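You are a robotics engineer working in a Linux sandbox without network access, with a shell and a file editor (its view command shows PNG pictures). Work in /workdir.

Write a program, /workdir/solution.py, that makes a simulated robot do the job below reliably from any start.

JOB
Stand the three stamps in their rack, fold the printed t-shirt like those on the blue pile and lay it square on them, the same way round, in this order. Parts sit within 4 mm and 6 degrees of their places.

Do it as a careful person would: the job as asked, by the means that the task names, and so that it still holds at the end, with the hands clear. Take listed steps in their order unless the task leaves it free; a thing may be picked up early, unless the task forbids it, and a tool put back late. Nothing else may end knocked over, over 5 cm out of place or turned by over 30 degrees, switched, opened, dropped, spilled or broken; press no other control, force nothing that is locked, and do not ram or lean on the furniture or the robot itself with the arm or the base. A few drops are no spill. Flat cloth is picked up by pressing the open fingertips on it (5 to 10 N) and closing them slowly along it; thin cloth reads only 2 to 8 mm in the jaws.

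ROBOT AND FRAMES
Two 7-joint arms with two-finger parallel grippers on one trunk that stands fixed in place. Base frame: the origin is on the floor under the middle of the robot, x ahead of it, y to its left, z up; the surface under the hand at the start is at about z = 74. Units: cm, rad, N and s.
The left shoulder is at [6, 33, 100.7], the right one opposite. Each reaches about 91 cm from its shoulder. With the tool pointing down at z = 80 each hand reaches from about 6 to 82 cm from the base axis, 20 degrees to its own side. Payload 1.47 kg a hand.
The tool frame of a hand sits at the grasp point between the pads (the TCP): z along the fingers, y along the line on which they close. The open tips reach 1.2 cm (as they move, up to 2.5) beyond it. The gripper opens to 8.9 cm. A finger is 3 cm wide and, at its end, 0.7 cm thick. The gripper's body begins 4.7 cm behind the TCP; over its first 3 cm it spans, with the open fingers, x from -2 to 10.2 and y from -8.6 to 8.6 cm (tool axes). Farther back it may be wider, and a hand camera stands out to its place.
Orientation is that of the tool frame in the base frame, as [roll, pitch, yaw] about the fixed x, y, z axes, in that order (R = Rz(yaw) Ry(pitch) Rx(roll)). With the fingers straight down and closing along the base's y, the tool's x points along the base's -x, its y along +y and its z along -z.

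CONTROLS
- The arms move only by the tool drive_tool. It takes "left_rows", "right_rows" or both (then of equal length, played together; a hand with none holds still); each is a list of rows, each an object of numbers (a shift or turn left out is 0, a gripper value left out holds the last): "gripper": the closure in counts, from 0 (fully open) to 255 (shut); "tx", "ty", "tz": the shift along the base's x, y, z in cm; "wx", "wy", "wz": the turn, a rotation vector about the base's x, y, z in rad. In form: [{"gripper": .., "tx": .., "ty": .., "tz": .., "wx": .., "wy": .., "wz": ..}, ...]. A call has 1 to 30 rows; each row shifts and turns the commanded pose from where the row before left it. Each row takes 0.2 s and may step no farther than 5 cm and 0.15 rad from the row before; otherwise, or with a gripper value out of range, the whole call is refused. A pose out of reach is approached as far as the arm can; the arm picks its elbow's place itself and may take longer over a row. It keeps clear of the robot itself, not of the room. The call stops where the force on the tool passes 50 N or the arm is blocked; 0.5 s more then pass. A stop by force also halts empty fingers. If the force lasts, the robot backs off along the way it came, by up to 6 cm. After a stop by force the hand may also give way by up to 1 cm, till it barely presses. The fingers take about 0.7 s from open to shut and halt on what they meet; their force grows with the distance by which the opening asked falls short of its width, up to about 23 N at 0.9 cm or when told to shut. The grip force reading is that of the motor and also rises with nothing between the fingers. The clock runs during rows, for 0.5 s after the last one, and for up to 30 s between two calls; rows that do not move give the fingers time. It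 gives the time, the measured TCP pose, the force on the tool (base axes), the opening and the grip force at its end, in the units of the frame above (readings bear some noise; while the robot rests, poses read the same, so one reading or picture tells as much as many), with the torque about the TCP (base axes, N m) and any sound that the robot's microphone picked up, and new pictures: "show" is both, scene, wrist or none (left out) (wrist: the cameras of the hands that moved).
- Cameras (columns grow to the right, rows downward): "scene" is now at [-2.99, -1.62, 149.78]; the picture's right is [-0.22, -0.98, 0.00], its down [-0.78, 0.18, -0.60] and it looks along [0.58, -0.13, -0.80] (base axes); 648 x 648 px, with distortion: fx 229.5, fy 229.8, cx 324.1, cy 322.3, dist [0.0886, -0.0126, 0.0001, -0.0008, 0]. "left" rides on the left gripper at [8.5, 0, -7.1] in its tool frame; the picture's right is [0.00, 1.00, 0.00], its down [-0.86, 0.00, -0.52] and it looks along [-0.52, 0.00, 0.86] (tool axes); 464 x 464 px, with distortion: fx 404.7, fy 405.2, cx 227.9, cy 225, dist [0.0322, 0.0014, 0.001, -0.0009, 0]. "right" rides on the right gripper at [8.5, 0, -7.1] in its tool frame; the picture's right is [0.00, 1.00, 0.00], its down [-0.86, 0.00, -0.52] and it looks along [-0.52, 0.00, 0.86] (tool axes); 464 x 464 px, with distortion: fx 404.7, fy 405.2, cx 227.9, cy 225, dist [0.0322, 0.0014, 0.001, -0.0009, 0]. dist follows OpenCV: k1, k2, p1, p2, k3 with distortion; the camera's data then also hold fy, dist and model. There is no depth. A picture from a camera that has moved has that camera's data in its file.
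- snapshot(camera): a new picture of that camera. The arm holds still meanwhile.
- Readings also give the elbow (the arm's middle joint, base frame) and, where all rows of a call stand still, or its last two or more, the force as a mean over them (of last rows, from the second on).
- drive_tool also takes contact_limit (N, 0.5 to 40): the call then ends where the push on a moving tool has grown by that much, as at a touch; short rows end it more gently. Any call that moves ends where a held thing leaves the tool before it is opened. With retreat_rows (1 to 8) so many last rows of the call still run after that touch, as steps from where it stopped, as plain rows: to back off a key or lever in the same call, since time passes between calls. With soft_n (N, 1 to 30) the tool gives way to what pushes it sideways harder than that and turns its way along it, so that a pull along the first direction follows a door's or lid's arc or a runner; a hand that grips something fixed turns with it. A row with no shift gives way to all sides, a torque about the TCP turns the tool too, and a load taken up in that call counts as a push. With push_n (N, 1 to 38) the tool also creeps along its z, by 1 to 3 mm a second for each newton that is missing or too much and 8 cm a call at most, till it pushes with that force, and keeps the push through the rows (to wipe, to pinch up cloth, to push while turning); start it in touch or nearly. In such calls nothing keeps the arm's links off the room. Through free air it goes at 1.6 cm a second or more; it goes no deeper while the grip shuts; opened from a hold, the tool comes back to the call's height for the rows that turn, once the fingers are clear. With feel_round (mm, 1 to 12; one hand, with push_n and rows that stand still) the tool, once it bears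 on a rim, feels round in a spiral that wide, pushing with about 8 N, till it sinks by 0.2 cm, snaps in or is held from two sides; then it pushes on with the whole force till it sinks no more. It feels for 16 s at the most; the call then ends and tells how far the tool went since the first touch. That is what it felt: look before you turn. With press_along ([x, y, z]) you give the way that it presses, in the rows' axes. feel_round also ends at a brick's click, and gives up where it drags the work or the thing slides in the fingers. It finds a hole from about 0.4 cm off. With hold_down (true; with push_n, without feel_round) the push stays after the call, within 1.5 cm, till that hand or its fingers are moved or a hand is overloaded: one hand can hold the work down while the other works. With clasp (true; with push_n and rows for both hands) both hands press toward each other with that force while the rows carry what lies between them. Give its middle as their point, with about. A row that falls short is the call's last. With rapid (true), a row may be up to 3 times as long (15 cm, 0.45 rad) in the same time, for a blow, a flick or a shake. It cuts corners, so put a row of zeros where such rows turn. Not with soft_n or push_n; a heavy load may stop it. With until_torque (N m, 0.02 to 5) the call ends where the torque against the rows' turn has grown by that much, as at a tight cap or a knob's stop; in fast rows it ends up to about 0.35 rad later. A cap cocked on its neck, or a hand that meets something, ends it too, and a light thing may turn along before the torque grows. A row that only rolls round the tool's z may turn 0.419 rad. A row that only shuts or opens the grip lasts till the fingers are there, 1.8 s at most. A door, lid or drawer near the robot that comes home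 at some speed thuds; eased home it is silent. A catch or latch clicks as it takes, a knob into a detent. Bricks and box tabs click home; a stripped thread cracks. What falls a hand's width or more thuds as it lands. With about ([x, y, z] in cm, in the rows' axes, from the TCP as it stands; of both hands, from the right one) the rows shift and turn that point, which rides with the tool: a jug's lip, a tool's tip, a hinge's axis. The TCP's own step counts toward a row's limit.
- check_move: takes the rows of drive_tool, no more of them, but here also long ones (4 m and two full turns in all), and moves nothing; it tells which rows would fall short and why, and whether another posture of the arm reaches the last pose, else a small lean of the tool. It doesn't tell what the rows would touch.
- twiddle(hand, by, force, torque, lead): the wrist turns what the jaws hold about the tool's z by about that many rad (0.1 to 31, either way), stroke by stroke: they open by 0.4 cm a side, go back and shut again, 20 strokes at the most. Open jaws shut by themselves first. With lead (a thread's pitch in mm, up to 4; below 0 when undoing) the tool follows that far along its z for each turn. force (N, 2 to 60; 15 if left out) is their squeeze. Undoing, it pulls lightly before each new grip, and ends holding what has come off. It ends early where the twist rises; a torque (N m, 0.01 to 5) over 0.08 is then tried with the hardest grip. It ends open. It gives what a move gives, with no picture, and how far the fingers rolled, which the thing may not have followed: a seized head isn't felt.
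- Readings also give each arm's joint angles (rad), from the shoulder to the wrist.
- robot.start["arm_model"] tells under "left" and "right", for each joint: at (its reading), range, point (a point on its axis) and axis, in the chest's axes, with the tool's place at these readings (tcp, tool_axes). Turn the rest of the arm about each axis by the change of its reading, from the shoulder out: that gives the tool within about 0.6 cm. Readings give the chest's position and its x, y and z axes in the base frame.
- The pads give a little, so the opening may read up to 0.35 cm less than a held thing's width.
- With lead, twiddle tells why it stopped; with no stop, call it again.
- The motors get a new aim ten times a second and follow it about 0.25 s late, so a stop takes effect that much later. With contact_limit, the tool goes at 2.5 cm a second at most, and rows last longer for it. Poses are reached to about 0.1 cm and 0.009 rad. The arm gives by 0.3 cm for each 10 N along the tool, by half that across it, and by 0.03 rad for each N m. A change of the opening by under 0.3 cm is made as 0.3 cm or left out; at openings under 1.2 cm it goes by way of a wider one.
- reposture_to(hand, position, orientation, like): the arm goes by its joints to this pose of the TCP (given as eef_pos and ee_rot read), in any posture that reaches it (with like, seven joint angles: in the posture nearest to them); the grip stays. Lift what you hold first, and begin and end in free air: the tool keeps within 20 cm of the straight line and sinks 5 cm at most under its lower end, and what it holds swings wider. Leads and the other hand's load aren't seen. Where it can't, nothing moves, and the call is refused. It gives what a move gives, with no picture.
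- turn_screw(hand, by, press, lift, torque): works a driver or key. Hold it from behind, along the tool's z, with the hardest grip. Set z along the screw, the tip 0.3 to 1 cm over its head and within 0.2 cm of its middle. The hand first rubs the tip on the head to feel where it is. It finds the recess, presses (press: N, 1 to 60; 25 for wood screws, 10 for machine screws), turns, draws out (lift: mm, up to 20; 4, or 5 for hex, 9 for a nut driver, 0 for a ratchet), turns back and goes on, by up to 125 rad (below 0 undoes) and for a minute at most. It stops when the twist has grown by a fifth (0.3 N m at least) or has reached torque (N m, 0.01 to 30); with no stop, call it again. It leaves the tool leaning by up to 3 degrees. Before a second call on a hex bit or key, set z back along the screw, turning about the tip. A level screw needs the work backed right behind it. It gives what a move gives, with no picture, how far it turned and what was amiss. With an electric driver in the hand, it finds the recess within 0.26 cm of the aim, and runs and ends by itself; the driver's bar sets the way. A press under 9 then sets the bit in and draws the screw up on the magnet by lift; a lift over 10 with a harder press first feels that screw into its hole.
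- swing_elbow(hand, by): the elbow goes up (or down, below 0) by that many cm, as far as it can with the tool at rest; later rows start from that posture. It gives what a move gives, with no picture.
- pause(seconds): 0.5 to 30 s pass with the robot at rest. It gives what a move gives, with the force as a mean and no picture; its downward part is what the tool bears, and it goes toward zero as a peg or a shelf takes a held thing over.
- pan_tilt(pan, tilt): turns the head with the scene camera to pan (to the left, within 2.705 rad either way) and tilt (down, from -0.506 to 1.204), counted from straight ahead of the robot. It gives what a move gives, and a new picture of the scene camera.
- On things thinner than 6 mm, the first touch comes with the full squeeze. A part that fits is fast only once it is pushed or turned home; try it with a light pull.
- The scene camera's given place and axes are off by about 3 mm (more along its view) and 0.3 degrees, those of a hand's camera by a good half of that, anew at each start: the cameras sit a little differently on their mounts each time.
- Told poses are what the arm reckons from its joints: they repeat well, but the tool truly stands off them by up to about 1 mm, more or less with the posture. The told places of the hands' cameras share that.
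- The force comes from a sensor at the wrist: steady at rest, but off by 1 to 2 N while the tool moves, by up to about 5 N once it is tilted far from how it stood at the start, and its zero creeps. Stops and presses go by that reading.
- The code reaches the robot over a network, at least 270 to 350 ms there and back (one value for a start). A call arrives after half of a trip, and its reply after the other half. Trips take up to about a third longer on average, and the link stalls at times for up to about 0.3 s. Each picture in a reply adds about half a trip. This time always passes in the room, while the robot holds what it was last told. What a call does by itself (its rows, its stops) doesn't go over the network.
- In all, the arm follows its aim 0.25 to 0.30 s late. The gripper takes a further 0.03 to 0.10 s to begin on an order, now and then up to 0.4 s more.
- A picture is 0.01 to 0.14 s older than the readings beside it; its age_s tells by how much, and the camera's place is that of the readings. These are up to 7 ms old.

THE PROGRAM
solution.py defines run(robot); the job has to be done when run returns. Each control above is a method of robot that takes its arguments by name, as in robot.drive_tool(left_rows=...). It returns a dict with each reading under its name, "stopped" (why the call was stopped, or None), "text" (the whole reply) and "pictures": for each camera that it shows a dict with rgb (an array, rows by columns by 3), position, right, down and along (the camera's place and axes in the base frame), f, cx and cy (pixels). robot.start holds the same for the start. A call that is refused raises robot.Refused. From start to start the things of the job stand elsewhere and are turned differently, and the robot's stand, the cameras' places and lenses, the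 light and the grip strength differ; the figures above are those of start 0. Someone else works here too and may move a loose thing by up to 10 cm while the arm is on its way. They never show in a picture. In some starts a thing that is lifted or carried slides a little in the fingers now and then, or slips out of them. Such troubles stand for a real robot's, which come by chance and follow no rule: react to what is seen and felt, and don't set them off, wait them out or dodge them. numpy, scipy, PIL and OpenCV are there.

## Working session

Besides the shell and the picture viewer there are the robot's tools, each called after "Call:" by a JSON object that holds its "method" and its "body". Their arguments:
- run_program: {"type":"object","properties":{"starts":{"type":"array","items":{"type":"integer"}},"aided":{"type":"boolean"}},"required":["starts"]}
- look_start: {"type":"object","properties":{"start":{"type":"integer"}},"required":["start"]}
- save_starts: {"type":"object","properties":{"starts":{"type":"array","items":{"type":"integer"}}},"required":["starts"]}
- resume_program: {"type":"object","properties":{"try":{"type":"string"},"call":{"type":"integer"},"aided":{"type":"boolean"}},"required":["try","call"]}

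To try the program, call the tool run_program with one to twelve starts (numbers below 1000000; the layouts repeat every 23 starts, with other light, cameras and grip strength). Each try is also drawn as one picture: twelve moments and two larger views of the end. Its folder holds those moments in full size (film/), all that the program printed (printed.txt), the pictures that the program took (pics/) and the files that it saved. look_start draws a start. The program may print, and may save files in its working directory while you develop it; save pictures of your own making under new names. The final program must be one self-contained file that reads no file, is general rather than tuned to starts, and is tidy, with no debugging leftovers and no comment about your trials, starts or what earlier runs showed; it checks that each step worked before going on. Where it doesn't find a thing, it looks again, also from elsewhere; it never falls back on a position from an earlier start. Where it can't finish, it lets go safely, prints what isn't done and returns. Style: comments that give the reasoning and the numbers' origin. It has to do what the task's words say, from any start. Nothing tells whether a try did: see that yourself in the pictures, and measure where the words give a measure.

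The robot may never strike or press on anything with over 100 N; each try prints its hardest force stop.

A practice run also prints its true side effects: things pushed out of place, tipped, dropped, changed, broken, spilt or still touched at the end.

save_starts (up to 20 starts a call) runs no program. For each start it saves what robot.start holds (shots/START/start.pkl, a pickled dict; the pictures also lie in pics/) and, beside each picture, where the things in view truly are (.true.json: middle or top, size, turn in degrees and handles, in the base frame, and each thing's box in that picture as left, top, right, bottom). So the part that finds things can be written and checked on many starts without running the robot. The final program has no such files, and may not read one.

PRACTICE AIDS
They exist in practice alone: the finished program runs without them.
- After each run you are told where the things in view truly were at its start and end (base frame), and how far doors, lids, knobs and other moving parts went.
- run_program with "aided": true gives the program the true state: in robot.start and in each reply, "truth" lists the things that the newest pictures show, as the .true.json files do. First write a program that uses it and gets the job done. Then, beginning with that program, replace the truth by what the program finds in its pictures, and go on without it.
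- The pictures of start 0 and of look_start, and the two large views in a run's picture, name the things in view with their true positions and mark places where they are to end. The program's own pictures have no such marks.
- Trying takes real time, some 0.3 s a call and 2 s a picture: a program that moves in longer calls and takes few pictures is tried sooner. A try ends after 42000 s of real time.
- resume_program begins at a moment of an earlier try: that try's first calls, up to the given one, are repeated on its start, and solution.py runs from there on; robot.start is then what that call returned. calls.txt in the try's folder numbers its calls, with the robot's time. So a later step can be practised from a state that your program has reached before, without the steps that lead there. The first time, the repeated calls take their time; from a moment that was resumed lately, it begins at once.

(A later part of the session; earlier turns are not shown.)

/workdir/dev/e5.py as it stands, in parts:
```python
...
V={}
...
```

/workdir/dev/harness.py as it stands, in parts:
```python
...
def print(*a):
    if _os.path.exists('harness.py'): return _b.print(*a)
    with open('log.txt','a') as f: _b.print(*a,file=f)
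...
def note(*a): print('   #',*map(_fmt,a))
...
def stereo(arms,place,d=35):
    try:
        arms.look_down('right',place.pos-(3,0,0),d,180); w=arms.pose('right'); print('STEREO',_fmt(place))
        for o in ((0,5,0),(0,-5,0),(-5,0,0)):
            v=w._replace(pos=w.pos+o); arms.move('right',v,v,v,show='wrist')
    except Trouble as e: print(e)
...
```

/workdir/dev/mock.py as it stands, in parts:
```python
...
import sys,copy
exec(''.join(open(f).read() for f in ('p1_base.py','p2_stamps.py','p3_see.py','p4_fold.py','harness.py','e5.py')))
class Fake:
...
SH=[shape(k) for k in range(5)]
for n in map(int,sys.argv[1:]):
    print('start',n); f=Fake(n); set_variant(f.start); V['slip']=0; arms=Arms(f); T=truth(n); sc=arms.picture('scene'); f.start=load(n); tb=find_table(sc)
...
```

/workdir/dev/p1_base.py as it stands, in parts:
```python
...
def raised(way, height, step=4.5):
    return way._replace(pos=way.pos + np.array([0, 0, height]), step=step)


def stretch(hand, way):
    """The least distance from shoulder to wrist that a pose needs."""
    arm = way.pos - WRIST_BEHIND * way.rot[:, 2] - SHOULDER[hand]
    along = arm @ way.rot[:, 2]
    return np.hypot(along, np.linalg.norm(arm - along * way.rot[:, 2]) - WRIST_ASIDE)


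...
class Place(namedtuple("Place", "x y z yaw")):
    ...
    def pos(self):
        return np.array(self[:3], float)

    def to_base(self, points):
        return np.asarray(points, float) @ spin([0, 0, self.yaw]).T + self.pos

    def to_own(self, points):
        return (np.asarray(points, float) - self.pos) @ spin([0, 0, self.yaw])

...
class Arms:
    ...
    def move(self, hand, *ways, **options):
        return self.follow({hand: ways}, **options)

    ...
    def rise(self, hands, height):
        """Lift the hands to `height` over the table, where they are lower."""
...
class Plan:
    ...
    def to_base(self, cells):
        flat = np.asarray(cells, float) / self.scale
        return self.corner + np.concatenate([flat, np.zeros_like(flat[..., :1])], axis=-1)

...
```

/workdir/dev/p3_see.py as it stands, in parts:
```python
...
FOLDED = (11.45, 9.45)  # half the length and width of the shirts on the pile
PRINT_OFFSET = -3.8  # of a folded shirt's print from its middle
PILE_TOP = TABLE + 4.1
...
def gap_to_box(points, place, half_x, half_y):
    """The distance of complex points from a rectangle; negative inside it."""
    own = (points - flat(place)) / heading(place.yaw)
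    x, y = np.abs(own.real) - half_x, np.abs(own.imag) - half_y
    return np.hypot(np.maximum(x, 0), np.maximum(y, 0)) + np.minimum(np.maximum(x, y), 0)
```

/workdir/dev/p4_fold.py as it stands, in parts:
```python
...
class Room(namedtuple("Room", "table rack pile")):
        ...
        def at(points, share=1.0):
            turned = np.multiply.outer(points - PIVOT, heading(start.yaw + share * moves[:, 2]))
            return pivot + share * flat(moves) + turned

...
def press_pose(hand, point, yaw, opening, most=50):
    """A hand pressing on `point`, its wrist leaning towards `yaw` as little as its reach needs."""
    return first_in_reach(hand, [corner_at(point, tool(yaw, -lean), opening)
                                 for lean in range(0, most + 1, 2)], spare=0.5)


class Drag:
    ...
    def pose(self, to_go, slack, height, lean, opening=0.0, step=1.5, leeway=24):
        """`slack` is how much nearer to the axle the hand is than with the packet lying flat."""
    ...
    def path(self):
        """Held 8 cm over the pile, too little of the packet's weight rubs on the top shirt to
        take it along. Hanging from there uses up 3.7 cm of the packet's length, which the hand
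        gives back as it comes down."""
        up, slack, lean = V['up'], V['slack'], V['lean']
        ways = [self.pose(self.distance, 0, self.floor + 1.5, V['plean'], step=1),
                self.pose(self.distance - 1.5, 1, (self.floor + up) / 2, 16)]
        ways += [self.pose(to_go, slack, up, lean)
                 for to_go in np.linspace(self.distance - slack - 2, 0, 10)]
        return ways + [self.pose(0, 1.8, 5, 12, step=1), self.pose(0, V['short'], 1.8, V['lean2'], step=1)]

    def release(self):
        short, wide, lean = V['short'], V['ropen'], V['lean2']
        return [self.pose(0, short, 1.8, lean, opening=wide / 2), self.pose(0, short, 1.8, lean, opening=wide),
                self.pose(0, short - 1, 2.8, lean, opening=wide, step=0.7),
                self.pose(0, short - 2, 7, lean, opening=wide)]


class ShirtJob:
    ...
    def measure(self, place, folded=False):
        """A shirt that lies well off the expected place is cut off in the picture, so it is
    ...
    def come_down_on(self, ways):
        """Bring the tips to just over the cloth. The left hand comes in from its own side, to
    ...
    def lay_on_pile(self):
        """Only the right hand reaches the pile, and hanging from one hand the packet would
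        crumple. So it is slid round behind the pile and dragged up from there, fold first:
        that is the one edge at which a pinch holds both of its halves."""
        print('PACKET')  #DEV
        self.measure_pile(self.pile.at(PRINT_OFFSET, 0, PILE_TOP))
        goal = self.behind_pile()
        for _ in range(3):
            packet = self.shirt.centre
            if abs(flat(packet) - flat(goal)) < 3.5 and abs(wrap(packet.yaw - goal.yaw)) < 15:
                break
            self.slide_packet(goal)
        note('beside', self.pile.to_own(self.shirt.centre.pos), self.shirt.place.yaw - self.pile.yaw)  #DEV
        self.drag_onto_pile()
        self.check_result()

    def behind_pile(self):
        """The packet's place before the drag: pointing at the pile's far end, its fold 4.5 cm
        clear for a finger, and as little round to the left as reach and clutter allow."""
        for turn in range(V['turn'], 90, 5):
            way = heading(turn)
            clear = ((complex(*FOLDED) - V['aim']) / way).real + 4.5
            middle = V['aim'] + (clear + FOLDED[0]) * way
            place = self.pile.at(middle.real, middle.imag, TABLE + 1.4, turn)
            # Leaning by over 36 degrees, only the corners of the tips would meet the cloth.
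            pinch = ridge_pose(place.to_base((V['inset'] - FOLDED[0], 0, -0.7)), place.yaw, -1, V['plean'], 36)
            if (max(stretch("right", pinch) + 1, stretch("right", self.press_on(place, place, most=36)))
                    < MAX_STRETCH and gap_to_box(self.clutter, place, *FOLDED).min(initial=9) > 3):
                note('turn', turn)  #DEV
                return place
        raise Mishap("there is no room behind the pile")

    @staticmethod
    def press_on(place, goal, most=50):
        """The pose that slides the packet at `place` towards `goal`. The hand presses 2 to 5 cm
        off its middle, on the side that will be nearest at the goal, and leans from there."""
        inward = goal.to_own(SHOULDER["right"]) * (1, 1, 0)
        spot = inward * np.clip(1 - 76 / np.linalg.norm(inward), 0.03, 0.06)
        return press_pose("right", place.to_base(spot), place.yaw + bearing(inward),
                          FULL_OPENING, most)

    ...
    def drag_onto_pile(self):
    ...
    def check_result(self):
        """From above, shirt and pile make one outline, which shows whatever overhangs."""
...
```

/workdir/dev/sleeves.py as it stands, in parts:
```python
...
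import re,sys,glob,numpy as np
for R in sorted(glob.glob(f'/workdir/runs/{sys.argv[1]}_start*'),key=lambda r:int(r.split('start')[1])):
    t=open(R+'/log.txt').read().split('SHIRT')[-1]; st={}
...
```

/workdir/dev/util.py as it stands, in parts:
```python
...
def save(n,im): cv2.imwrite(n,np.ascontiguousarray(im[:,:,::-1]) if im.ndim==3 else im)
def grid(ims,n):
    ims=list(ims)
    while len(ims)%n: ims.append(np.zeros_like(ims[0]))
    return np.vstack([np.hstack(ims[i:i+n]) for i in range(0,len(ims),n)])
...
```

View /workdir/dev/a.png

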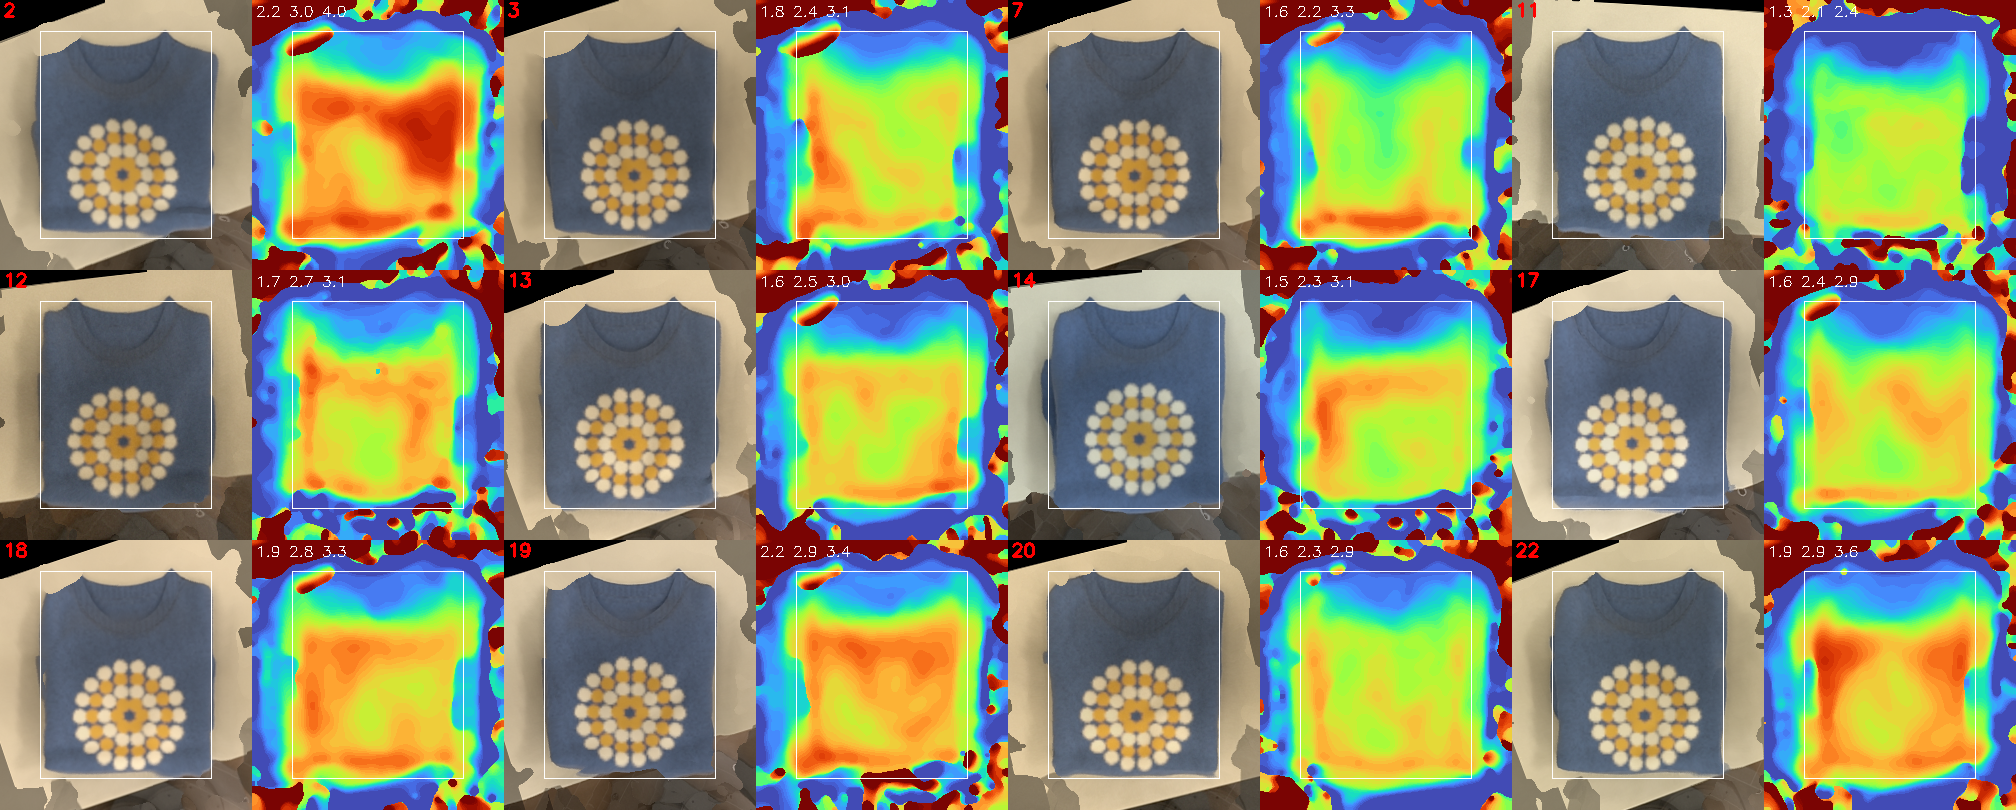

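```bash
cd /workdir/dev; for r in 015_start0 016_start0; do sed -n '/^BASE=/,/^def /p' ../runs/$r/solution.py | cut -c1-260; done; python track.py 015 all | awk '/^==/{if(l)print l; print; l=""; next}{l=$0}END{print l}' | cut -c1-150; ls ../runs/018_start19/film
```

```text
BASE=dict(pinch=4.5,top1=17,top2=16,mid=10,end=.5,taper=.3,line=8.8, H=17,back=14,flat=9.5,hinset=2.5,hpinch=5.5,hlean=20,hlow=1.7,apart=0,
  turn=20,aim=11,gap=4.5,maxside=36,plean=8,inset=1.3,tpinch=5.5,trail=17,over=2,up=8,lean=25,slack=3.8,short=.8,rz=1.8,ropen=3.5,lean2=0,sweep=1,pat=0)
VAR={
 11:dict(aim=8.5), 12:dict(aim=8.5,trail=15), 19:dict(aim=10,up=9,slack=4.6),
 3:dict(turn=0,maxside=20), 20:dict(maxside=25,ropen=7), 22:dict(turn=30,tpinch=4,inset=.8,slack=3.3),
 0:dict(turn=45,aim=10,pat=10), 2:dict(turn=0,tpinch=4,inset=.5,plean=0,slack=3.3,pat=10), 13:dict(turn=10,tpinch=7,inset=2,ropen=7,slack=4.4),
 7:dict(turn=10,plean=12,lean=35,lean2=25), 17:dict(turn=60,aim=8.5,trail=19), 14:dict(turn=20,up=7,slack=3,ropen=6,rz=1.3,pat=20),
}
def set_variant(start):
== 0 pile [54.7, -59.0] -2.0 lean slide 0.0 beside [0.18, 26.18, -2.9] -0.25
139 tip  -1.2, -7.1  6.9 w3.5 | c  -1.7,  1.7 hem   5.3, 12.2   5.8, -2.5 neck   9.2, -1.3 ax -16 top 83.3 pile   0.0,  0.0 0
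== 1 pile [52.0, -52.9] -4.0 lean slide -9.0 beside [27.44, 0.23, -2.9] -0.75
152 tip  -9.4, -0.2  1.9 w0.4 | c  -2.4, -0.7 hem   5.6,  4.9   5.3, -4.1 neck   9.8, -0.0 ax   3 top 82.1 pile   0.0,  0.0 0
== 2 pile [56.2, -48.6] -5.0 lean slide 0.0 beside [0.15, 26.12, -2.9] -1.25
149 tip  -1.6, -6.3  6.8 w3.5 | c  -1.9, -0.6 hem   6.6,  3.7   6.2, -4.8 neck   9.5, -0.1 ax   2 top 82.7 pile   0.0,  0.0 0
== 3 pile [63.4, -53.8] -2.0 lean slide 0.0 beside [-0.2, 26.25, -2.9] 0.0
149 tip  -1.3, -6.1  7.0 w3.4 | c  -2.0,  5.5 hem  -2.3, 21.8   6.4, 14.2 neck   8.7, -0.2 ax -28 top 82.9 pile   0.0,  0.0 0
== 4 pile [59.1, -66.0] 15.0 lean slide 0.0 beside [-0.07, 26.14, -2.9] -1.75
149 tip   0.6, -7.3  6.8 w3.5 | c  -0.3,  2.0 hem   9.5,  7.3   8.1, -4.3 neck  10.2, -1.7 ax -20 top 82.8 pile   0.1, -1.1 3
== 5 pile [56.0, -43.9] -9.0 lean slide 0.0 beside [-0.13, 26.21, -2.9] -0.75
149 tip  -3.1, -7.5  6.8 w3.5 | c  -2.6,  2.1 hem   3.6, 11.6   4.9, -1.9 neck   8.4, -0.7 ax -14 top 83.9 pile   0.0, -0.1 0
== 6 pile [59.7, -58.2] -3.0 lean slide 0.0 beside [0.08, 26.13, -2.9] -0.25
162 tip  -1.2, -5.7  6.9 w3.5 | c  -1.2,  5.3 hem   0.2, 22.0   8.2,  3.0 neck  10.3, -1.4 ax -30 top 83.7 pile   0.0,  0.0 0
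== 8 pile [46.9, -54.8] -1.0 lean slide 0.0 beside [27.97, 0.2, -2.9] 0.75
140 tip -11.1, -0.3  6.9 w3.5 | c  -4.4, -1.3 hem   4.5,  5.2   5.2, -7.5 neck   7.8, -3.1 ax  -8 top 81.4 pile   0.0,  0.0 0
== 10 pile [50.3, -52.8] 5.0 lean slide -3.0 beside [27.79, 0.57, -2.9] 1.0
139 tip  -7.3,  0.2  1.8 w0.4 | c  -1.3, -0.3 hem   7.2,  2.2   6.8, -4.1 neck  10.0, -0.9 ax  -3 top 82.2 pile   0.0,  0.0 0
== 12 pile [68.0, -69.5] -2.0 lean slide 0.0 beside [-0.42, 26.48, -2.9] 1.5
157 tip  -1.3, -6.9  6.8 w3.5 | c  -1.1, -0.0 hem   6.6,  6.1   5.4, -5.6 neck   8.7, -2.5 ax -14 top 82.7 pile   0.1, -1.4 5
== 15 pile [44.6, -49.4] 16.0 lean slide 0.0 beside [29.56, 9.37, -2.9] 34.25
140 tip -10.0,  0.4  6.9 w3.4 | c  -3.8, -2.1 hem   5.1,  3.6   5.2, -9.5 neck   8.0, -4.2 ax -10 top 81.5 pile   0.0,  0.0 0
== 16 pile [50.1, -60.8] 16.0 lean slide -3.0 beside [29.06, 3.84, -2.9] 14.75
140 tip -12.2,  0.6  6.9 w3.4 | c  -1.8, -0.9 hem   7.6,  3.0   6.2, -7.7 neck  10.2, -1.9 ax  -5 top 81.5 pile  -1.6,  0.2 -1
00_0s.png
01_14s.png
02_35s.png
03_74s.png
04_97s.png
05_128s.png
06_160s.png
07_199s.png
08_245s.png
09_337s.png
10_413s.png
11_479s.png
```

```bash
cd /workdir/dev; cat > side.py <<'E'
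from util import *
import sys,glob
from PIL import Image
ims=[]
for R in sorted(glob.glob(f'/workdir/runs/{sys.argv[1]}_start*'),key=lambda r:int(r.split('start')[1])):
    f=sorted(glob.glob(R+'/pics/*_right.png'))[int(sys.argv[2])]; im=np.array(Image.open(f).convert('RGB')); im=(255*(im/255)**.75).astype(np.uint8)[40:400].copy()
    cv2.putText(im,R.split('start')[1],(3,20),0,.7,(255,0,0),2); ims.append(im)
save('a.png',grid(ims,4))
E
python side.py 018 -1
```

```text
(no output)
```

View /workdir/dev/a.png

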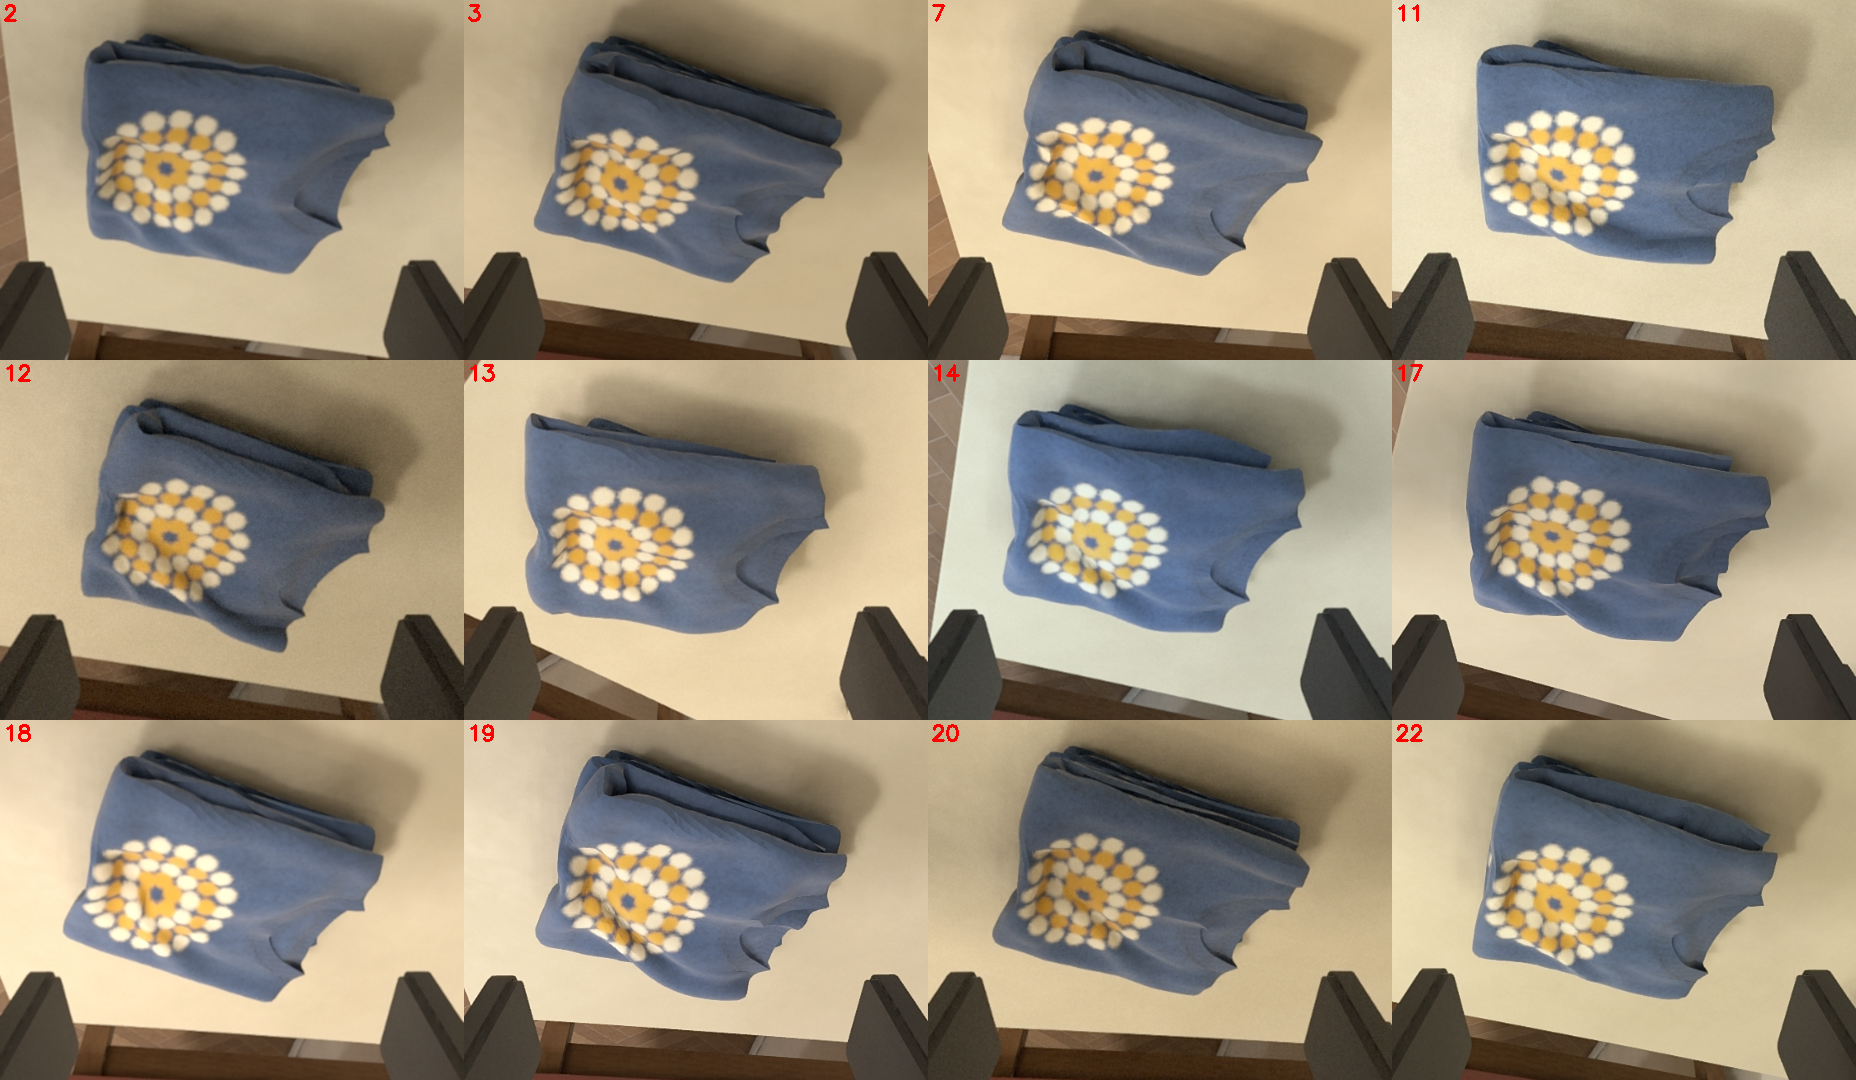

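```bash
cd /workdir/dev; grep -n -A14 "^KEY" ../runs/015_start0/solution.py | cut -c1-330 | tail -14; grep -n -B3 -A22 "def drag" ../runs/015_start0/solution.py | cut -c1-220 | head -60; grep -h "lean sideways\|# turn" ../runs/018_start{2,3,7,11,12,13,14,17,18,19,20,22}/log.txt | paste - - 
```

```text
1462-NAMES='pinch top1 top2 mid end taper | H back flat hinset hpinch hlean hlow apart | edge px inset tpinch up lean other lean2 short slope sweep sweepz'.replace('|','').split()
1463-VAR={
1464- 0:(4.5,17,16,10,.5,1,   16.5,13,9,2.7,5.5,20,1.6,0,   's',-1.3,3.5,4.5,7,15,0,0,1.5,.1,1,2.8),
1465- 2:(4.5,17,16,10,.5,1.5, 17,13,9,2.7,5.5,20,1.6,0,     's',-1.3,3.5,6,7,15,0,0,2,.1,1,2.8),
1466- 3:(4.5,17,16,10,.5,1,   17,15,11,2.7,5,0,1.8,0,       's',-1.3,4.5,5,6.5,0,0,0,1.8,.1,1,2.8),
1467- 4:(4.5,17,16,10,.5,1,   16.5,13,9,2.2,6.5,20,1.6,0,   's',1,3.2,4.5,7,15,0,0,1.5,.1,1,2.8),
1468- 5:(5.5,16.5,15.5,10,.5,1, 16.5,13,9,3.3,5.5,20,1.6,0, 's',-3,3.2,4.5,7,15,0,0,1.5,.1,1,2.8),
1469- 6:(4.5,17,15,10,0,1,    17.5,13,7,2.7,5.5,40,1.6,0,   's',-1.3,5.5,5,7,15,0,0,1.8,.1,1,2.8),
1470- 12:(4.5,17,16,10,.5,1,  16.5,11,9,2.7,5.5,20,1.6,0,   's',-1.3,3.5,5,7,15,-15,0,1.5,.1,1,2.8),
1471- 1:(4.5,17,16,10,.5,1,   16.5,13,9,2.7,5.5,20,1.6,0,   'c',0,1.2,5,7,15,0,0,1,.1,1,2.8),
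1472- 8:(4.5,17,16,10,.5,1.5, 17,13,9,2.7,5.5,20,1.6,0,     'c',0,1.2,5,9,35,0,0,1,.2,1,2.8),
1473- 10:(4.5,17,16,10,.5,1,  17,15,11,2.7,5,0,1.8,0,       'c',0,3,4.5,7,15,0,0,1.5,.1,1,2.8),
1474- 15:(4.5,17,16,10,.5,1,  16.5,13,9,2.2,6.5,20,1.6,0,   'c',35,2,7,8,20,0,0,1.5,.1,1,2.8),
1475- 16:(4.5,17,15,10,0,1,   17.5,13,7,2.7,5.5,40,1.6,0,   'c',15,.8,4,6,0,0,0,.8,.1,1,2.8),
   # turn 20.0	   # lean sideways 0.0
   # turn 30.0	   # lean sideways 27.0
   # turn 30.0	   # lean sideways 9.0
   # turn 70.0	   # lean sideways 42.0
   # turn 65.0	   # lean sideways 33.0
   # turn 20.0	   # lean sideways 0.0
   # turn 20.0	   # lean sideways 21.0
   # turn 20.0	   # lean sideways 0.0
   # turn 40.0	   # lean sideways 18.0
   # turn 70.0	   # lean sideways 33.0
   # turn 40.0	   # lean sideways 24.0
   # turn 20.0	   # lean sideways 18.0
```

```bash
cd /workdir/dev; cp p4_fold.py p4_v018.py; python - <<'E'
s=open('p4_fold.py').read()
def rep(a,b):
    global s
    assert s.count(a)==1,(s.count(a),a)
    s=s.replace(a,b)
a=s.index("        up, slack, lean = V['up']"); b=s.index("    def release(self)")
s=s[:a]+'''        up, lean = V['up'], V['lean']
        slack = lambda height: np.interp(height, [1.8, 5, 8, 10], [V['short'], 1.9, V['slack'], 5.3])
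        ways = [self.pose(self.distance, 0, self.floor + 1.5, V['plean'], step=1),
                self.pose(self.distance - 1.5, 1, (self.floor + up) / 2, 16)]
        for to_go in np.linspace(self.distance - slack(up) - 2, 0, 12):
            height = np.interp(to_go, [0, V['glide']], [V['low'], up])
            ways.append(self.pose(to_go, slack(height), height, lean))
        height = (V['low'] + 1.8) / 2
        return ways + [self.pose(0, slack(height), height, (lean + V['lean2']) / 2, step=1), self.pose(0, V['short'], 1.8, V['lean2'], step=1)]

'''+s[b:]
rep('''        self.drag_onto_pile()
        self.check_result()
''','''        self.drag_onto_pile()
        dev_after(self)  #DEV
        self.check_result()
''')
rep('''                note('turn', turn)  #DEV
                return place
''','''                note('turn', turn)  #DEV
                return place
            note('noturn', turn, stretch("right", pinch) + 1, stretch("right", self.press_on(place, place, most=36)), gap_to_box(self.clutter, place, *FOLDED).min(initial=9))  #DEV
''')
open('p4_fold.py','w').write(s)
s=open('e5.py').read()
a=s.index('BASE='); b=s.index('def set_variant')
s=s[:a]+'''BASE=dict(top1=17,in1=-12,end1=4.5,top2=16,in2=-15.5,end=.5,taper=0,line=8.8,
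  tuck=9,HA=10,backA=8,leanA=40,endA=-2,apinch=4.5, H=13,back=3,flat=11.5,sink=3,hinset=2.2,hpinch=4.5,hlean=20,
  turn=20,aim=10,plean=8,inset=1.3,tpinch=5.5,trail=15,over=3,up=8,low=8,glide=10,lean=25,slack=3.7,short=.8,ropen=3.5,lean2=0,trim=2.5,tx=0,topen=8.9,spread=3)
VAR={
 0:dict(low=3,trim=1.5), 1:dict(up=4.5,low=3,lean=40,lean2=20,trim=4), 4:dict(up=6,low=2.5,lean=35,lean2=20,H=12,back=1.5), 5:dict(low=2.5,glide=6,tx=5,topen=4),
 6:dict(up=5.5,low=4,lean=45,lean2=30,trim=1.5,tx=4), 8:dict(up=10,low=3,glide=14,H=12,back=1.5,trim=1), 9:dict(up=7,low=7,lean=50,lean2=35,spread=6),
 10:dict(up=3.5,low=2,lean=45,lean2=30,tx=6,topen=0), 12:dict(low=3,trail=14), 18:dict(up=6,low=3,lean=35,lean2=15,trail=14,spread=2), 20:dict(trail=13,trim=6), 19:dict(up=6,low=3,trail=15,H=12,back=1.5,trim=1.5),
}
def dev_after(j):
    arms=j.arms
    def look():
        b=j.measure(j.pile.at(PRINT_OFFSET,0,PILE_TOP+1.5),folded=True); print('   P',[(t['centre'],t['yaw']) for t in arms.robot.truth if t['name'].startswith('folded')]); return b
    b=look(); stereo(arms,b.centre)
    print('SPREAD')
    for x in (-4,3):
        w=press_pose('right',j.pile.at(x,-4,PILE_TOP+2).pos,j.pile.yaw+180,1.5); j.come_down_on({'right':w})
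        arms.move('right',*[arms.pose('right')._replace(opening=o) for o in [1.5]*6+[2.2,2.9,3.6,4.3,5,5.7,6.4,6.4]],push_n=V['spread'],press_along=[0,0,-1]); arms.rise(['right'],16)
    b=look(); stereo(arms,b.centre)
    print('TRIM')
    t=[t for t in arms.robot.truth if t['name'].startswith('printed')][0]; n=j.pile.to_own(t['neck']); sg=-np.sign(n[1]) or 1
    hinge=j.pile.at(-9,0,PILE_TOP+1.8)
    j.check_unmoved=lambda:None
    w=[press_pose('right',hinge._replace(yaw=hinge.yaw+sg*a).to_base((9+V['tx'],0,0)),hinge.yaw+sg*a+180,V['topen']) for a in (0,1,2,3,4,5,6)]
    j.come_down_on({'right':w[0]})
    arms.move('right',*[raised(v,arms.pose('right').pos[2]-w[0].pos[2]) for v in [w[0]]*7+w+[w[-1]]],push_n=V['trim'],press_along=[0,0,-1]); arms.rise(['right'],16)
    look()
'''+s[b:]
open('e5.py','w').write(s)
E
sed -i 's/HALF_LINE = COLLAR - 22.4  # the last fold, whose bend adds 0.7 cm to the packet.s length/HALF_LINE = COLLAR - 2 * FOLDED[0]  # the last fold/' p4_fold.py; grep -n "^HALF_LINE" p4_fold.py
sed -i 's/^for n in map(int,sys.argv\[1:\]):/dev_after=lambda j:None\nfor n in map(int,sys.argv[1:]):/' mock.py; python mock.py 1 6 9 10 12 19 | grep "start\|!!\|TROU\|sideways\|Err"; cat p1_base.py p2_stamps.py p3_see.py p4_fold.py harness.py e5.py > ../solution.py
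```

```text
6:HALF_LINE = COLLAR - 2 * FOLDED[0]  # the last fold
start 1
   # lean sideways 0.0
start 6
   # lean sideways 12.0
start 9
   # lean sideways 0.0
start 10
   # lean sideways 0.0
start 12
   # lean sideways 30.0
start 19
   # lean sideways 33.0
```

Call:
{"method": "run_program", "body": {"starts": [0,1,4,5,6,8,9,10,12,18,20,19], "aided": true}}

```text
start 0: the program ran to its end; ended at 495 s after 194 calls; force stops 0; side effects: none; picture: runs/019_start0/film.png
truly, at the start (base frame, cm): stamp rack middle [57.5, 13.5, 75.0], turned 180.0 degrees; carved stamp middle [41.9, 6.9, 76.3], turned 143.0 degrees; carved stamp middle [48.8, 26.9, 76.3], turned -168.0 degrees; carved stamp middle [47.8, 16.4, 76.3], turned 112.0 degrees; printed t-shirt middle [60.1, -20.0, 74.2], its own corners (two of the hem, then the upper outer ends) [[37.0, -3.3, 74.2], [37.0, -36.6, 74.2], [71.6, -45.2, 74.3], [71.6, 5.2, 74.3]], the middle of its top edge [80.4, -20.0, 74.2], 100% lying open
truly, at the end (base frame, cm): stamp rack middle [56.9, 14.1, 75.0], turned -179.0 degrees; carved stamp middle [57.0, 7.8, 77.3], turned -178.0 degrees; carved stamp middle [56.9, 20.2, 77.3], turned -179.0 degrees; carved stamp middle [57.0, 14.0, 77.3], turned -180.0 degrees; printed t-shirt middle [52.5, -59.0, 79.3], its own corners (two of the hem, then the upper outer ends) [[57.0, -55.2, 79.6], [60.1, -63.1, 79.0], [58.8, -55.9, 79.6], [56.2, -64.7, 79.5]], the middle of its top edge [64.1, -59.3, 78.3], 29% lying open; folded blue t-shirt middle [54.7, -59.0, 77.1], turned -92.0 degrees; folded blue t-shirt middle [55.7, -60.0, 75.0], turned -94.0 degrees

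start 1: the program ran to its end; ended at 598 s after 228 calls; force stops 0; side effects: none; picture: runs/019_start1/film.png
truly, at the start (base frame, cm): stamp rack middle [43.0, 39.3, 75.0], turned 146.0 degrees; carved stamp middle [45.3, 7.9, 76.3], turned -146.0 degrees; carved stamp middle [48.5, 17.3, 76.3], turned -104.0 degrees; carved stamp middle [62.3, 16.2, 76.3], turned -65.0 degrees; printed t-shirt middle [55.1, -15.0, 74.2], its own corners (two of the hem, then the upper outer ends) [[32.0, 1.7, 74.2], [32.0, -31.6, 74.2], [66.6, -40.2, 74.3], [66.6, 10.2, 74.3]], the middle of its top edge [75.4, -15.0, 74.2], 100% lying open
truly, at the end (base frame, cm): stamp rack middle [42.4, 39.5, 75.0], turned 145.0 degrees; carved stamp middle [38.9, 34.4, 77.3], turned -34.0 degrees; carved stamp middle [46.1, 44.5, 77.3], turned -35.0 degrees; carved stamp middle [42.5, 39.5, 77.3], turned -35.0 degrees; printed t-shirt middle [50.3, -52.8, 79.3], its own corners (two of the hem, then the upper outer ends) [[55.9, -48.4, 79.6], [58.0, -56.5, 78.9], [55.3, -49.7, 79.1], [55.2, -57.3, 79.7]], the middle of its top edge [61.9, -52.6, 78.3], 29% lying open; folded blue t-shirt middle [50.9, -53.1, 77.1], turned -93.0 degrees; folded blue t-shirt middle [52.9, -54.2, 75.0], turned -96.0 degrees

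start 4: the program ran to its end; ended at 543 s after 204 calls; force stops 0; side effects: none; picture: runs/019_start4/film.png
truly, at the start (base frame, cm): stamp rack middle [65.5, 29.1, 75.0], turned -174.0 degrees; carved stamp middle [44.8, 11.5, 76.3], turned 112.0 degrees; carved stamp middle [55.7, -0.6, 76.3], turned -89.0 degrees; carved stamp middle [48.2, 4.2, 76.3], turned -172.0 degrees; printed t-shirt middle [65.1, -25.0, 74.2], its own corners (two of the hem, then the upper outer ends) [[42.0, -8.3, 74.2], [42.0, -41.6, 74.2], [76.6, -50.2, 74.3], [76.6, 0.2, 74.3]], the middle of its top edge [85.4, -25.0, 74.2], 100% lying open
truly, at the end (base frame, cm): stamp rack middle [64.9, 29.5, 75.0], turned -173.0 degrees; carved stamp middle [65.0, 29.4, 77.3], turned -174.0 degrees; carved stamp middle [65.7, 23.3, 77.3], turned 7.0 degrees; carved stamp middle [64.3, 35.5, 77.3], turned -174.0 degrees; printed t-shirt middle [57.9, -66.6, 79.4], its own corners (two of the hem, then the upper outer ends) [[63.9, -61.3, 78.7], [63.4, -69.4, 79.8], [61.9, -62.6, 78.7], [62.8, -70.0, 80.3]], the middle of its top edge [67.9, -63.5, 78.5], 27% lying open; folded blue t-shirt middle [59.1, -66.0, 77.1], turned -75.0 degrees; folded blue t-shirt middle [60.4, -65.8, 75.0], turned -78.0 degrees

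start 5: the program ran to its end; ended at 602 s after 232 calls; force stops 0; side effects: none; picture: runs/019_start5/film.png
truly, at the start (base frame, cm): stamp rack middle [73.0, 28.8, 75.0], turned 97.0 degrees; carved stamp middle [49.8, 31.0, 76.3], turned -42.0 degrees; carved stamp middle [47.8, 14.5, 76.3], turned -64.0 degrees; carved stamp middle [58.1, 35.7, 76.3], turned -4.0 degrees; printed t-shirt middle [65.1, -10.0, 74.2], its own corners (two of the hem, then the upper outer ends) [[42.0, 6.7, 74.2], [42.0, -26.6, 74.2], [76.6, -35.2, 74.3], [76.6, 15.2, 74.3]], the middle of its top edge [85.4, -10.0, 74.2], 100% lying open
truly, at the end (base frame, cm): stamp rack middle [72.2, 29.1, 75.0], turned 97.0 degrees; carved stamp middle [72.3, 29.1, 77.3], turned -83.0 degrees; carved stamp middle [66.2, 28.2, 77.3], turned -83.0 degrees; carved stamp middle [78.5, 29.8, 77.3], turned -84.0 degrees; printed t-shirt middle [53.2, -44.4, 79.2], its own corners (two of the hem, then the upper outer ends) [[61.8, -38.7, 78.9], [60.0, -48.2, 79.0], [60.7, -47.8, 79.2], [57.4, -48.5, 79.7]], the middle of its top edge [65.3, -45.0, 78.3], 32% lying open; folded blue t-shirt middle [56.0, -43.9, 77.1], turned -99.0 degrees; folded blue t-shirt middle [56.8, -45.4, 75.0], turned -102.0 degrees

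start 6: the program ran to its end; ended at 620 s after 245 calls; force stops 0; side effects: none; picture: runs/019_start6/film.png
truly, at the start (base frame, cm): stamp rack middle [71.0, 27.4, 75.0], turned -111.0 degrees; carved stamp middle [70.2, 15.3, 76.3], turned 98.0 degrees; carved stamp middle [57.0, 2.0, 76.3], turned -91.0 degrees; carved stamp middle [51.9, 19.0, 76.3], turned -20.0 degrees; printed t-shirt middle [65.1, -20.0, 74.2], its own corners (two of the hem, then the upper outer ends) [[42.0, -3.3, 74.2], [42.0, -36.6, 74.2], [76.6, -45.2, 74.3], [76.6, 5.2, 74.3]], the middle of its top edge [85.4, -20.0, 74.2], 100% lying open
truly, at the end (base frame, cm): stamp rack middle [70.5, 27.2, 75.0], turned -110.0 degrees; carved stamp middle [76.4, 25.1, 77.3], turned 70.0 degrees; carved stamp middle [70.6, 27.3, 77.3], turned -110.0 degrees; carved stamp middle [64.7, 29.4, 77.3], turned 69.0 degrees; printed t-shirt middle [59.0, -58.4, 79.1], its own corners (two of the hem, then the upper outer ends) [[65.6, -54.8, 78.6], [64.9, -62.4, 78.9], [65.8, -57.4, 78.4], [63.8, -62.3, 80.1]], the middle of its top edge [68.6, -58.4, 74.7], 28% lying open; folded blue t-shirt middle [53.9, -58.3, 77.1], turned -94.0 degrees; folded blue t-shirt middle [56.9, -59.5, 75.0], turned -96.0 degrees

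start 8: the program ran to its end; ended at 476 s after 194 calls; force stops 0; side effects: none; picture: runs/019_start8/film.png
truly, at the start (base frame, cm): stamp rack middle [45.6, 27.4, 75.0], turned -86.0 degrees; carved stamp middle [43.1, 6.3, 76.3], turned 58.0 degrees; carved stamp middle [40.4, 15.7, 76.3], turned -69.0 degrees; carved stamp middle [60.0, 15.8, 76.3], turned 151.0 degrees; printed t-shirt middle [55.1, -20.0, 74.2], its own corners (two of the hem, then the upper outer ends) [[32.0, -3.3, 74.2], [32.0, -36.6, 74.2], [66.6, -45.2, 74.3], [66.6, 5.2, 74.3]], the middle of its top edge [75.4, -20.0, 74.2], 100% lying open
truly, at the end (base frame, cm): stamp rack middle [45.4, 27.6, 75.0], turned -86.0 degrees; carved stamp middle [45.4, 27.6, 77.3], turned 94.0 degrees; carved stamp middle [39.3, 27.1, 77.3], turned -86.0 degrees; carved stamp middle [51.6, 28.0, 77.3], turned 93.0 degrees; printed t-shirt middle [45.0, -54.8, 79.3], its own corners (two of the hem, then the upper outer ends) [[48.7, -52.5, 79.4], [51.0, -58.9, 79.2], [49.7, -52.2, 79.0], [49.5, -59.9, 80.2]], the middle of its top edge [56.7, -55.7, 78.3], 29% lying open; folded blue t-shirt middle [46.5, -54.8, 77.1], turned -92.0 degrees; folded blue t-shirt middle [47.9, -55.7, 75.0], turned -93.0 degrees

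start 9: the program ran to its end; ended at 535 s after 204 calls; force stops 0; side effects: none; picture: runs/019_start9/film.png
truly, at the start (base frame, cm): stamp rack middle [62.5, 24.0, 75.0], turned 95.0 degrees; carved stamp middle [47.7, 0.7, 76.3], turned -170.0 degrees; carved stamp middle [70.3, 9.9, 76.3], turned -106.0 degrees; carved stamp middle [46.3, 25.6, 76.3], turned -16.0 degrees; printed t-shirt middle [65.1, -20.0, 74.2], its own corners (two of the hem, then the upper outer ends) [[42.0, -3.3, 74.2], [42.0, -36.6, 74.2], [76.6, -45.2, 74.3], [76.6, 5.2, 74.3]], the middle of its top edge [85.4, -20.0, 74.2], 100% lying open
truly, at the end (base frame, cm): stamp rack middle [62.0, 24.4, 75.0], turned 94.0 degrees; carved stamp middle [55.9, 24.0, 77.3], turned -85.0 degrees; carved stamp middle [68.3, 24.8, 77.3], turned -86.0 degrees; carved stamp middle [62.1, 24.4, 77.3], turned -85.0 degrees; printed t-shirt middle [52.4, -56.9, 79.3], its own corners (two of the hem, then the upper outer ends) [[59.8, -50.9, 78.9], [60.5, -57.8, 79.0], [56.9, -51.7, 79.1], [58.4, -60.2, 79.6]], the middle of its top edge [63.9, -54.5, 78.3], 29% lying open; folded blue t-shirt middle [54.4, -56.4, 77.1], turned -77.0 degrees; folded blue t-shirt middle [55.7, -56.3, 75.0], turned -80.0 degrees

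start 10: the program ran to its end; ended at 511 s after 196 calls; force stops 0; side effects: none; picture: runs/019_start10/film.png
truly, at the start (base frame, cm): stamp rack middle [59.4, 32.5, 75.0], turned 93.0 degrees; carved stamp middle [55.1, 8.2, 76.3], turned -180.0 degrees; carved stamp middle [63.7, 22.2, 76.3], turned -40.0 degrees; carved stamp middle [44.8, 16.0, 76.3], turned -17.0 degrees; printed t-shirt middle [60.1, -15.0, 74.2], its own corners (two of the hem, then the upper outer ends) [[37.0, 1.7, 74.2], [37.0, -31.6, 74.2], [71.6, -40.2, 74.3], [71.6, 10.2, 74.3]], the middle of its top edge [80.4, -15.0, 74.2], 100% lying open
truly, at the end (base frame, cm): stamp rack middle [58.9, 33.0, 75.0], turned 91.0 degrees; carved stamp middle [52.8, 32.9, 77.3], turned -88.0 degrees; carved stamp middle [65.1, 33.1, 77.3], turned -89.0 degrees; carved stamp middle [58.9, 33.0, 77.3], turned 92.0 degrees; printed t-shirt middle [48.8, -52.7, 79.3], its own corners (two of the hem, then the upper outer ends) [[56.5, -47.3, 79.1], [58.1, -56.3, 79.0], [54.1, -49.9, 78.7], [54.4, -54.9, 79.1]], the middle of its top edge [60.2, -50.9, 78.3], 29% lying open; folded blue t-shirt middle [50.3, -52.8, 77.1], turned -85.0 degrees; folded blue t-shirt middle [51.6, -53.3, 75.0], turned -88.0 degrees

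start 12: the program ran to its end; ended at 575 s after 225 calls; force stops 0; side effects: none; picture: runs/019_start12/film.png
truly, at the start (base frame, cm): stamp rack middle [60.7, 19.5, 75.0], turned -86.0 degrees; carved stamp middle [54.4, -5.2, 76.3], turned 171.0 degrees; carved stamp middle [57.5, 3.8, 76.3], turned -52.0 degrees; carved stamp middle [65.1, 4.8, 76.3], turned 38.0 degrees; printed t-shirt middle [70.1, -30.0, 74.2], its own corners (two of the hem, then the upper outer ends) [[47.0, -13.3, 74.2], [47.0, -46.6, 74.2], [81.6, -55.2, 74.3], [81.6, -4.8, 74.3]], the middle of its top edge [90.4, -30.0, 74.2], 100% lying open
truly, at the end (base frame, cm): stamp rack middle [60.4, 19.8, 75.0], turned -86.0 degrees; carved stamp middle [54.2, 19.4, 77.3], turned -86.0 degrees; carved stamp middle [66.6, 20.2, 77.3], turned -87.0 degrees; carved stamp middle [60.5, 19.7, 77.3], turned 94.0 degrees; printed t-shirt middle [66.7, -68.4, 79.2], its own corners (two of the hem, then the upper outer ends) [[71.8, -64.5, 79.5], [74.7, -71.4, 79.1], [73.9, -65.3, 78.9], [72.2, -72.3, 79.6]], the middle of its top edge [78.2, -66.8, 78.3], 30% lying open; folded blue t-shirt middle [67.2, -69.9, 77.1], turned -97.0 degrees; folded blue t-shirt middle [69.0, -70.5, 75.0], turned -95.0 degrees

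start 18: the program ran to its end; ended at 518 s after 194 calls; force stops 0; side effects: none; picture: runs/019_start18/film.png
truly, at the start (base frame, cm): stamp rack middle [69.3, 17.2, 75.0], turned -102.0 degrees; carved stamp middle [47.3, 26.8, 76.3], turned 33.0 degrees; carved stamp middle [50.7, -2.2, 76.3], turned -55.0 degrees; carved stamp middle [41.4, 2.5, 76.3], turned -160.0 degrees; printed t-shirt middle [60.1, -25.0, 74.2], its own corners (two of the hem, then the upper outer ends) [[37.0, -8.3, 74.2], [37.0, -41.6, 74.2], [71.6, -50.2, 74.3], [71.6, 0.2, 74.3]], the middle of its top edge [80.4, -25.0, 74.2], 100% lying open
truly, at the end (base frame, cm): stamp rack middle [68.9, 18.0, 75.0], turned -102.0 degrees; carved stamp middle [69.0, 18.0, 77.3], turned 79.0 degrees; carved stamp middle [75.0, 16.7, 77.3], turned -103.0 degrees; carved stamp middle [62.9, 19.2, 77.3], turned -101.0 degrees; printed t-shirt middle [55.5, -64.9, 79.3], its own corners (two of the hem, then the upper outer ends) [[63.8, -64.4, 79.1], [62.4, -70.8, 79.1], [60.5, -62.1, 79.1], [60.4, -69.0, 79.3]], the middle of its top edge [67.2, -66.5, 78.3], 30% lying open; folded blue t-shirt middle [57.4, -64.9, 77.1], turned -102.0 degrees; folded blue t-shirt middle [58.2, -66.2, 75.0], turned -105.0 degrees

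start 20: the program ran to its end; ended at 591 s after 220 calls; force stops 0; side effects: none; picture: runs/019_start20/film.png
truly, at the start (base frame, cm): stamp rack middle [65.5, 32.0, 75.0], turned 27.0 degrees; carved stamp middle [38.5, 33.8, 76.3], turned 22.0 degrees; carved stamp middle [53.2, 17.2, 76.3], turned -131.0 degrees; carved stamp middle [42.7, 10.9, 76.3], turned -99.0 degrees; printed t-shirt middle [60.1, -10.0, 74.2], its own corners (two of the hem, then the upper outer ends) [[37.0, 6.7, 74.2], [37.0, -26.6, 74.2], [71.6, -35.2, 74.3], [71.6, 15.2, 74.3]], the middle of its top edge [80.4, -10.0, 74.2], 100% lying open
truly, at the end (base frame, cm): stamp rack middle [65.0, 32.1, 75.0], turned 28.0 degrees; carved stamp middle [62.2, 37.5, 77.3], turned 27.0 degrees; carved stamp middle [65.1, 32.0, 77.3], turned -153.0 degrees; carved stamp middle [68.0, 26.5, 77.3], turned -152.0 degrees; printed t-shirt middle [61.4, -46.6, 79.2], its own corners (two of the hem, then the upper outer ends) [[69.4, -43.7, 79.1], [68.3, -50.9, 79.1], [67.7, -43.2, 79.2], [66.0, -51.1, 79.5]], the middle of its top edge [73.2, -48.2, 78.3], 28% lying open; folded blue t-shirt middle [62.3, -48.4, 77.1], turned -104.0 degrees; folded blue t-shirt middle [63.0, -49.6, 75.0], turned -106.0 degrees

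start 19: the program ran to its end; ended at 554 s after 214 calls; force stops 0; side effects: none; picture: runs/019_start19/film.png
truly, at the start (base frame, cm): stamp rack middle [60.5, 28.7, 75.0], turned 131.0 degrees; carved stamp middle [49.3, 2.3, 76.3], turned 140.0 degrees; carved stamp middle [71.6, 10.0, 76.3], turned -158.0 degrees; carved stamp middle [67.9, -2.6, 76.3], turned 103.0 degrees; printed t-shirt middle [70.1, -25.0, 74.2], its own corners (two of the hem, then the upper outer ends) [[47.0, -8.3, 74.2], [47.0, -41.6, 74.2], [81.6, -50.2, 74.3], [81.6, 0.2, 74.3]], the middle of its top edge [90.4, -25.0, 74.2], 100% lying open
truly, at the end (base frame, cm): stamp rack middle [59.8, 28.6, 75.0], turned 130.0 degrees; carved stamp middle [59.9, 28.7, 77.3], turned 131.0 degrees; carved stamp middle [55.3, 24.6, 77.3], turned 131.0 degrees; carved stamp middle [64.6, 32.6, 77.3], turned 130.0 degrees; printed t-shirt middle [65.9, -65.4, 79.3], its own corners (two of the hem, then the upper outer ends) [[69.5, -62.2, 79.6], [72.7, -70.9, 79.0], [71.5, -62.9, 79.0], [69.6, -70.7, 79.5]], the middle of its top edge [77.9, -67.3, 78.3], 30% lying open; folded blue t-shirt middle [67.8, -65.5, 77.1], turned -102.0 degrees; folded blue t-shirt middle [68.6, -66.8, 75.0], turned -104.0 degrees
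```

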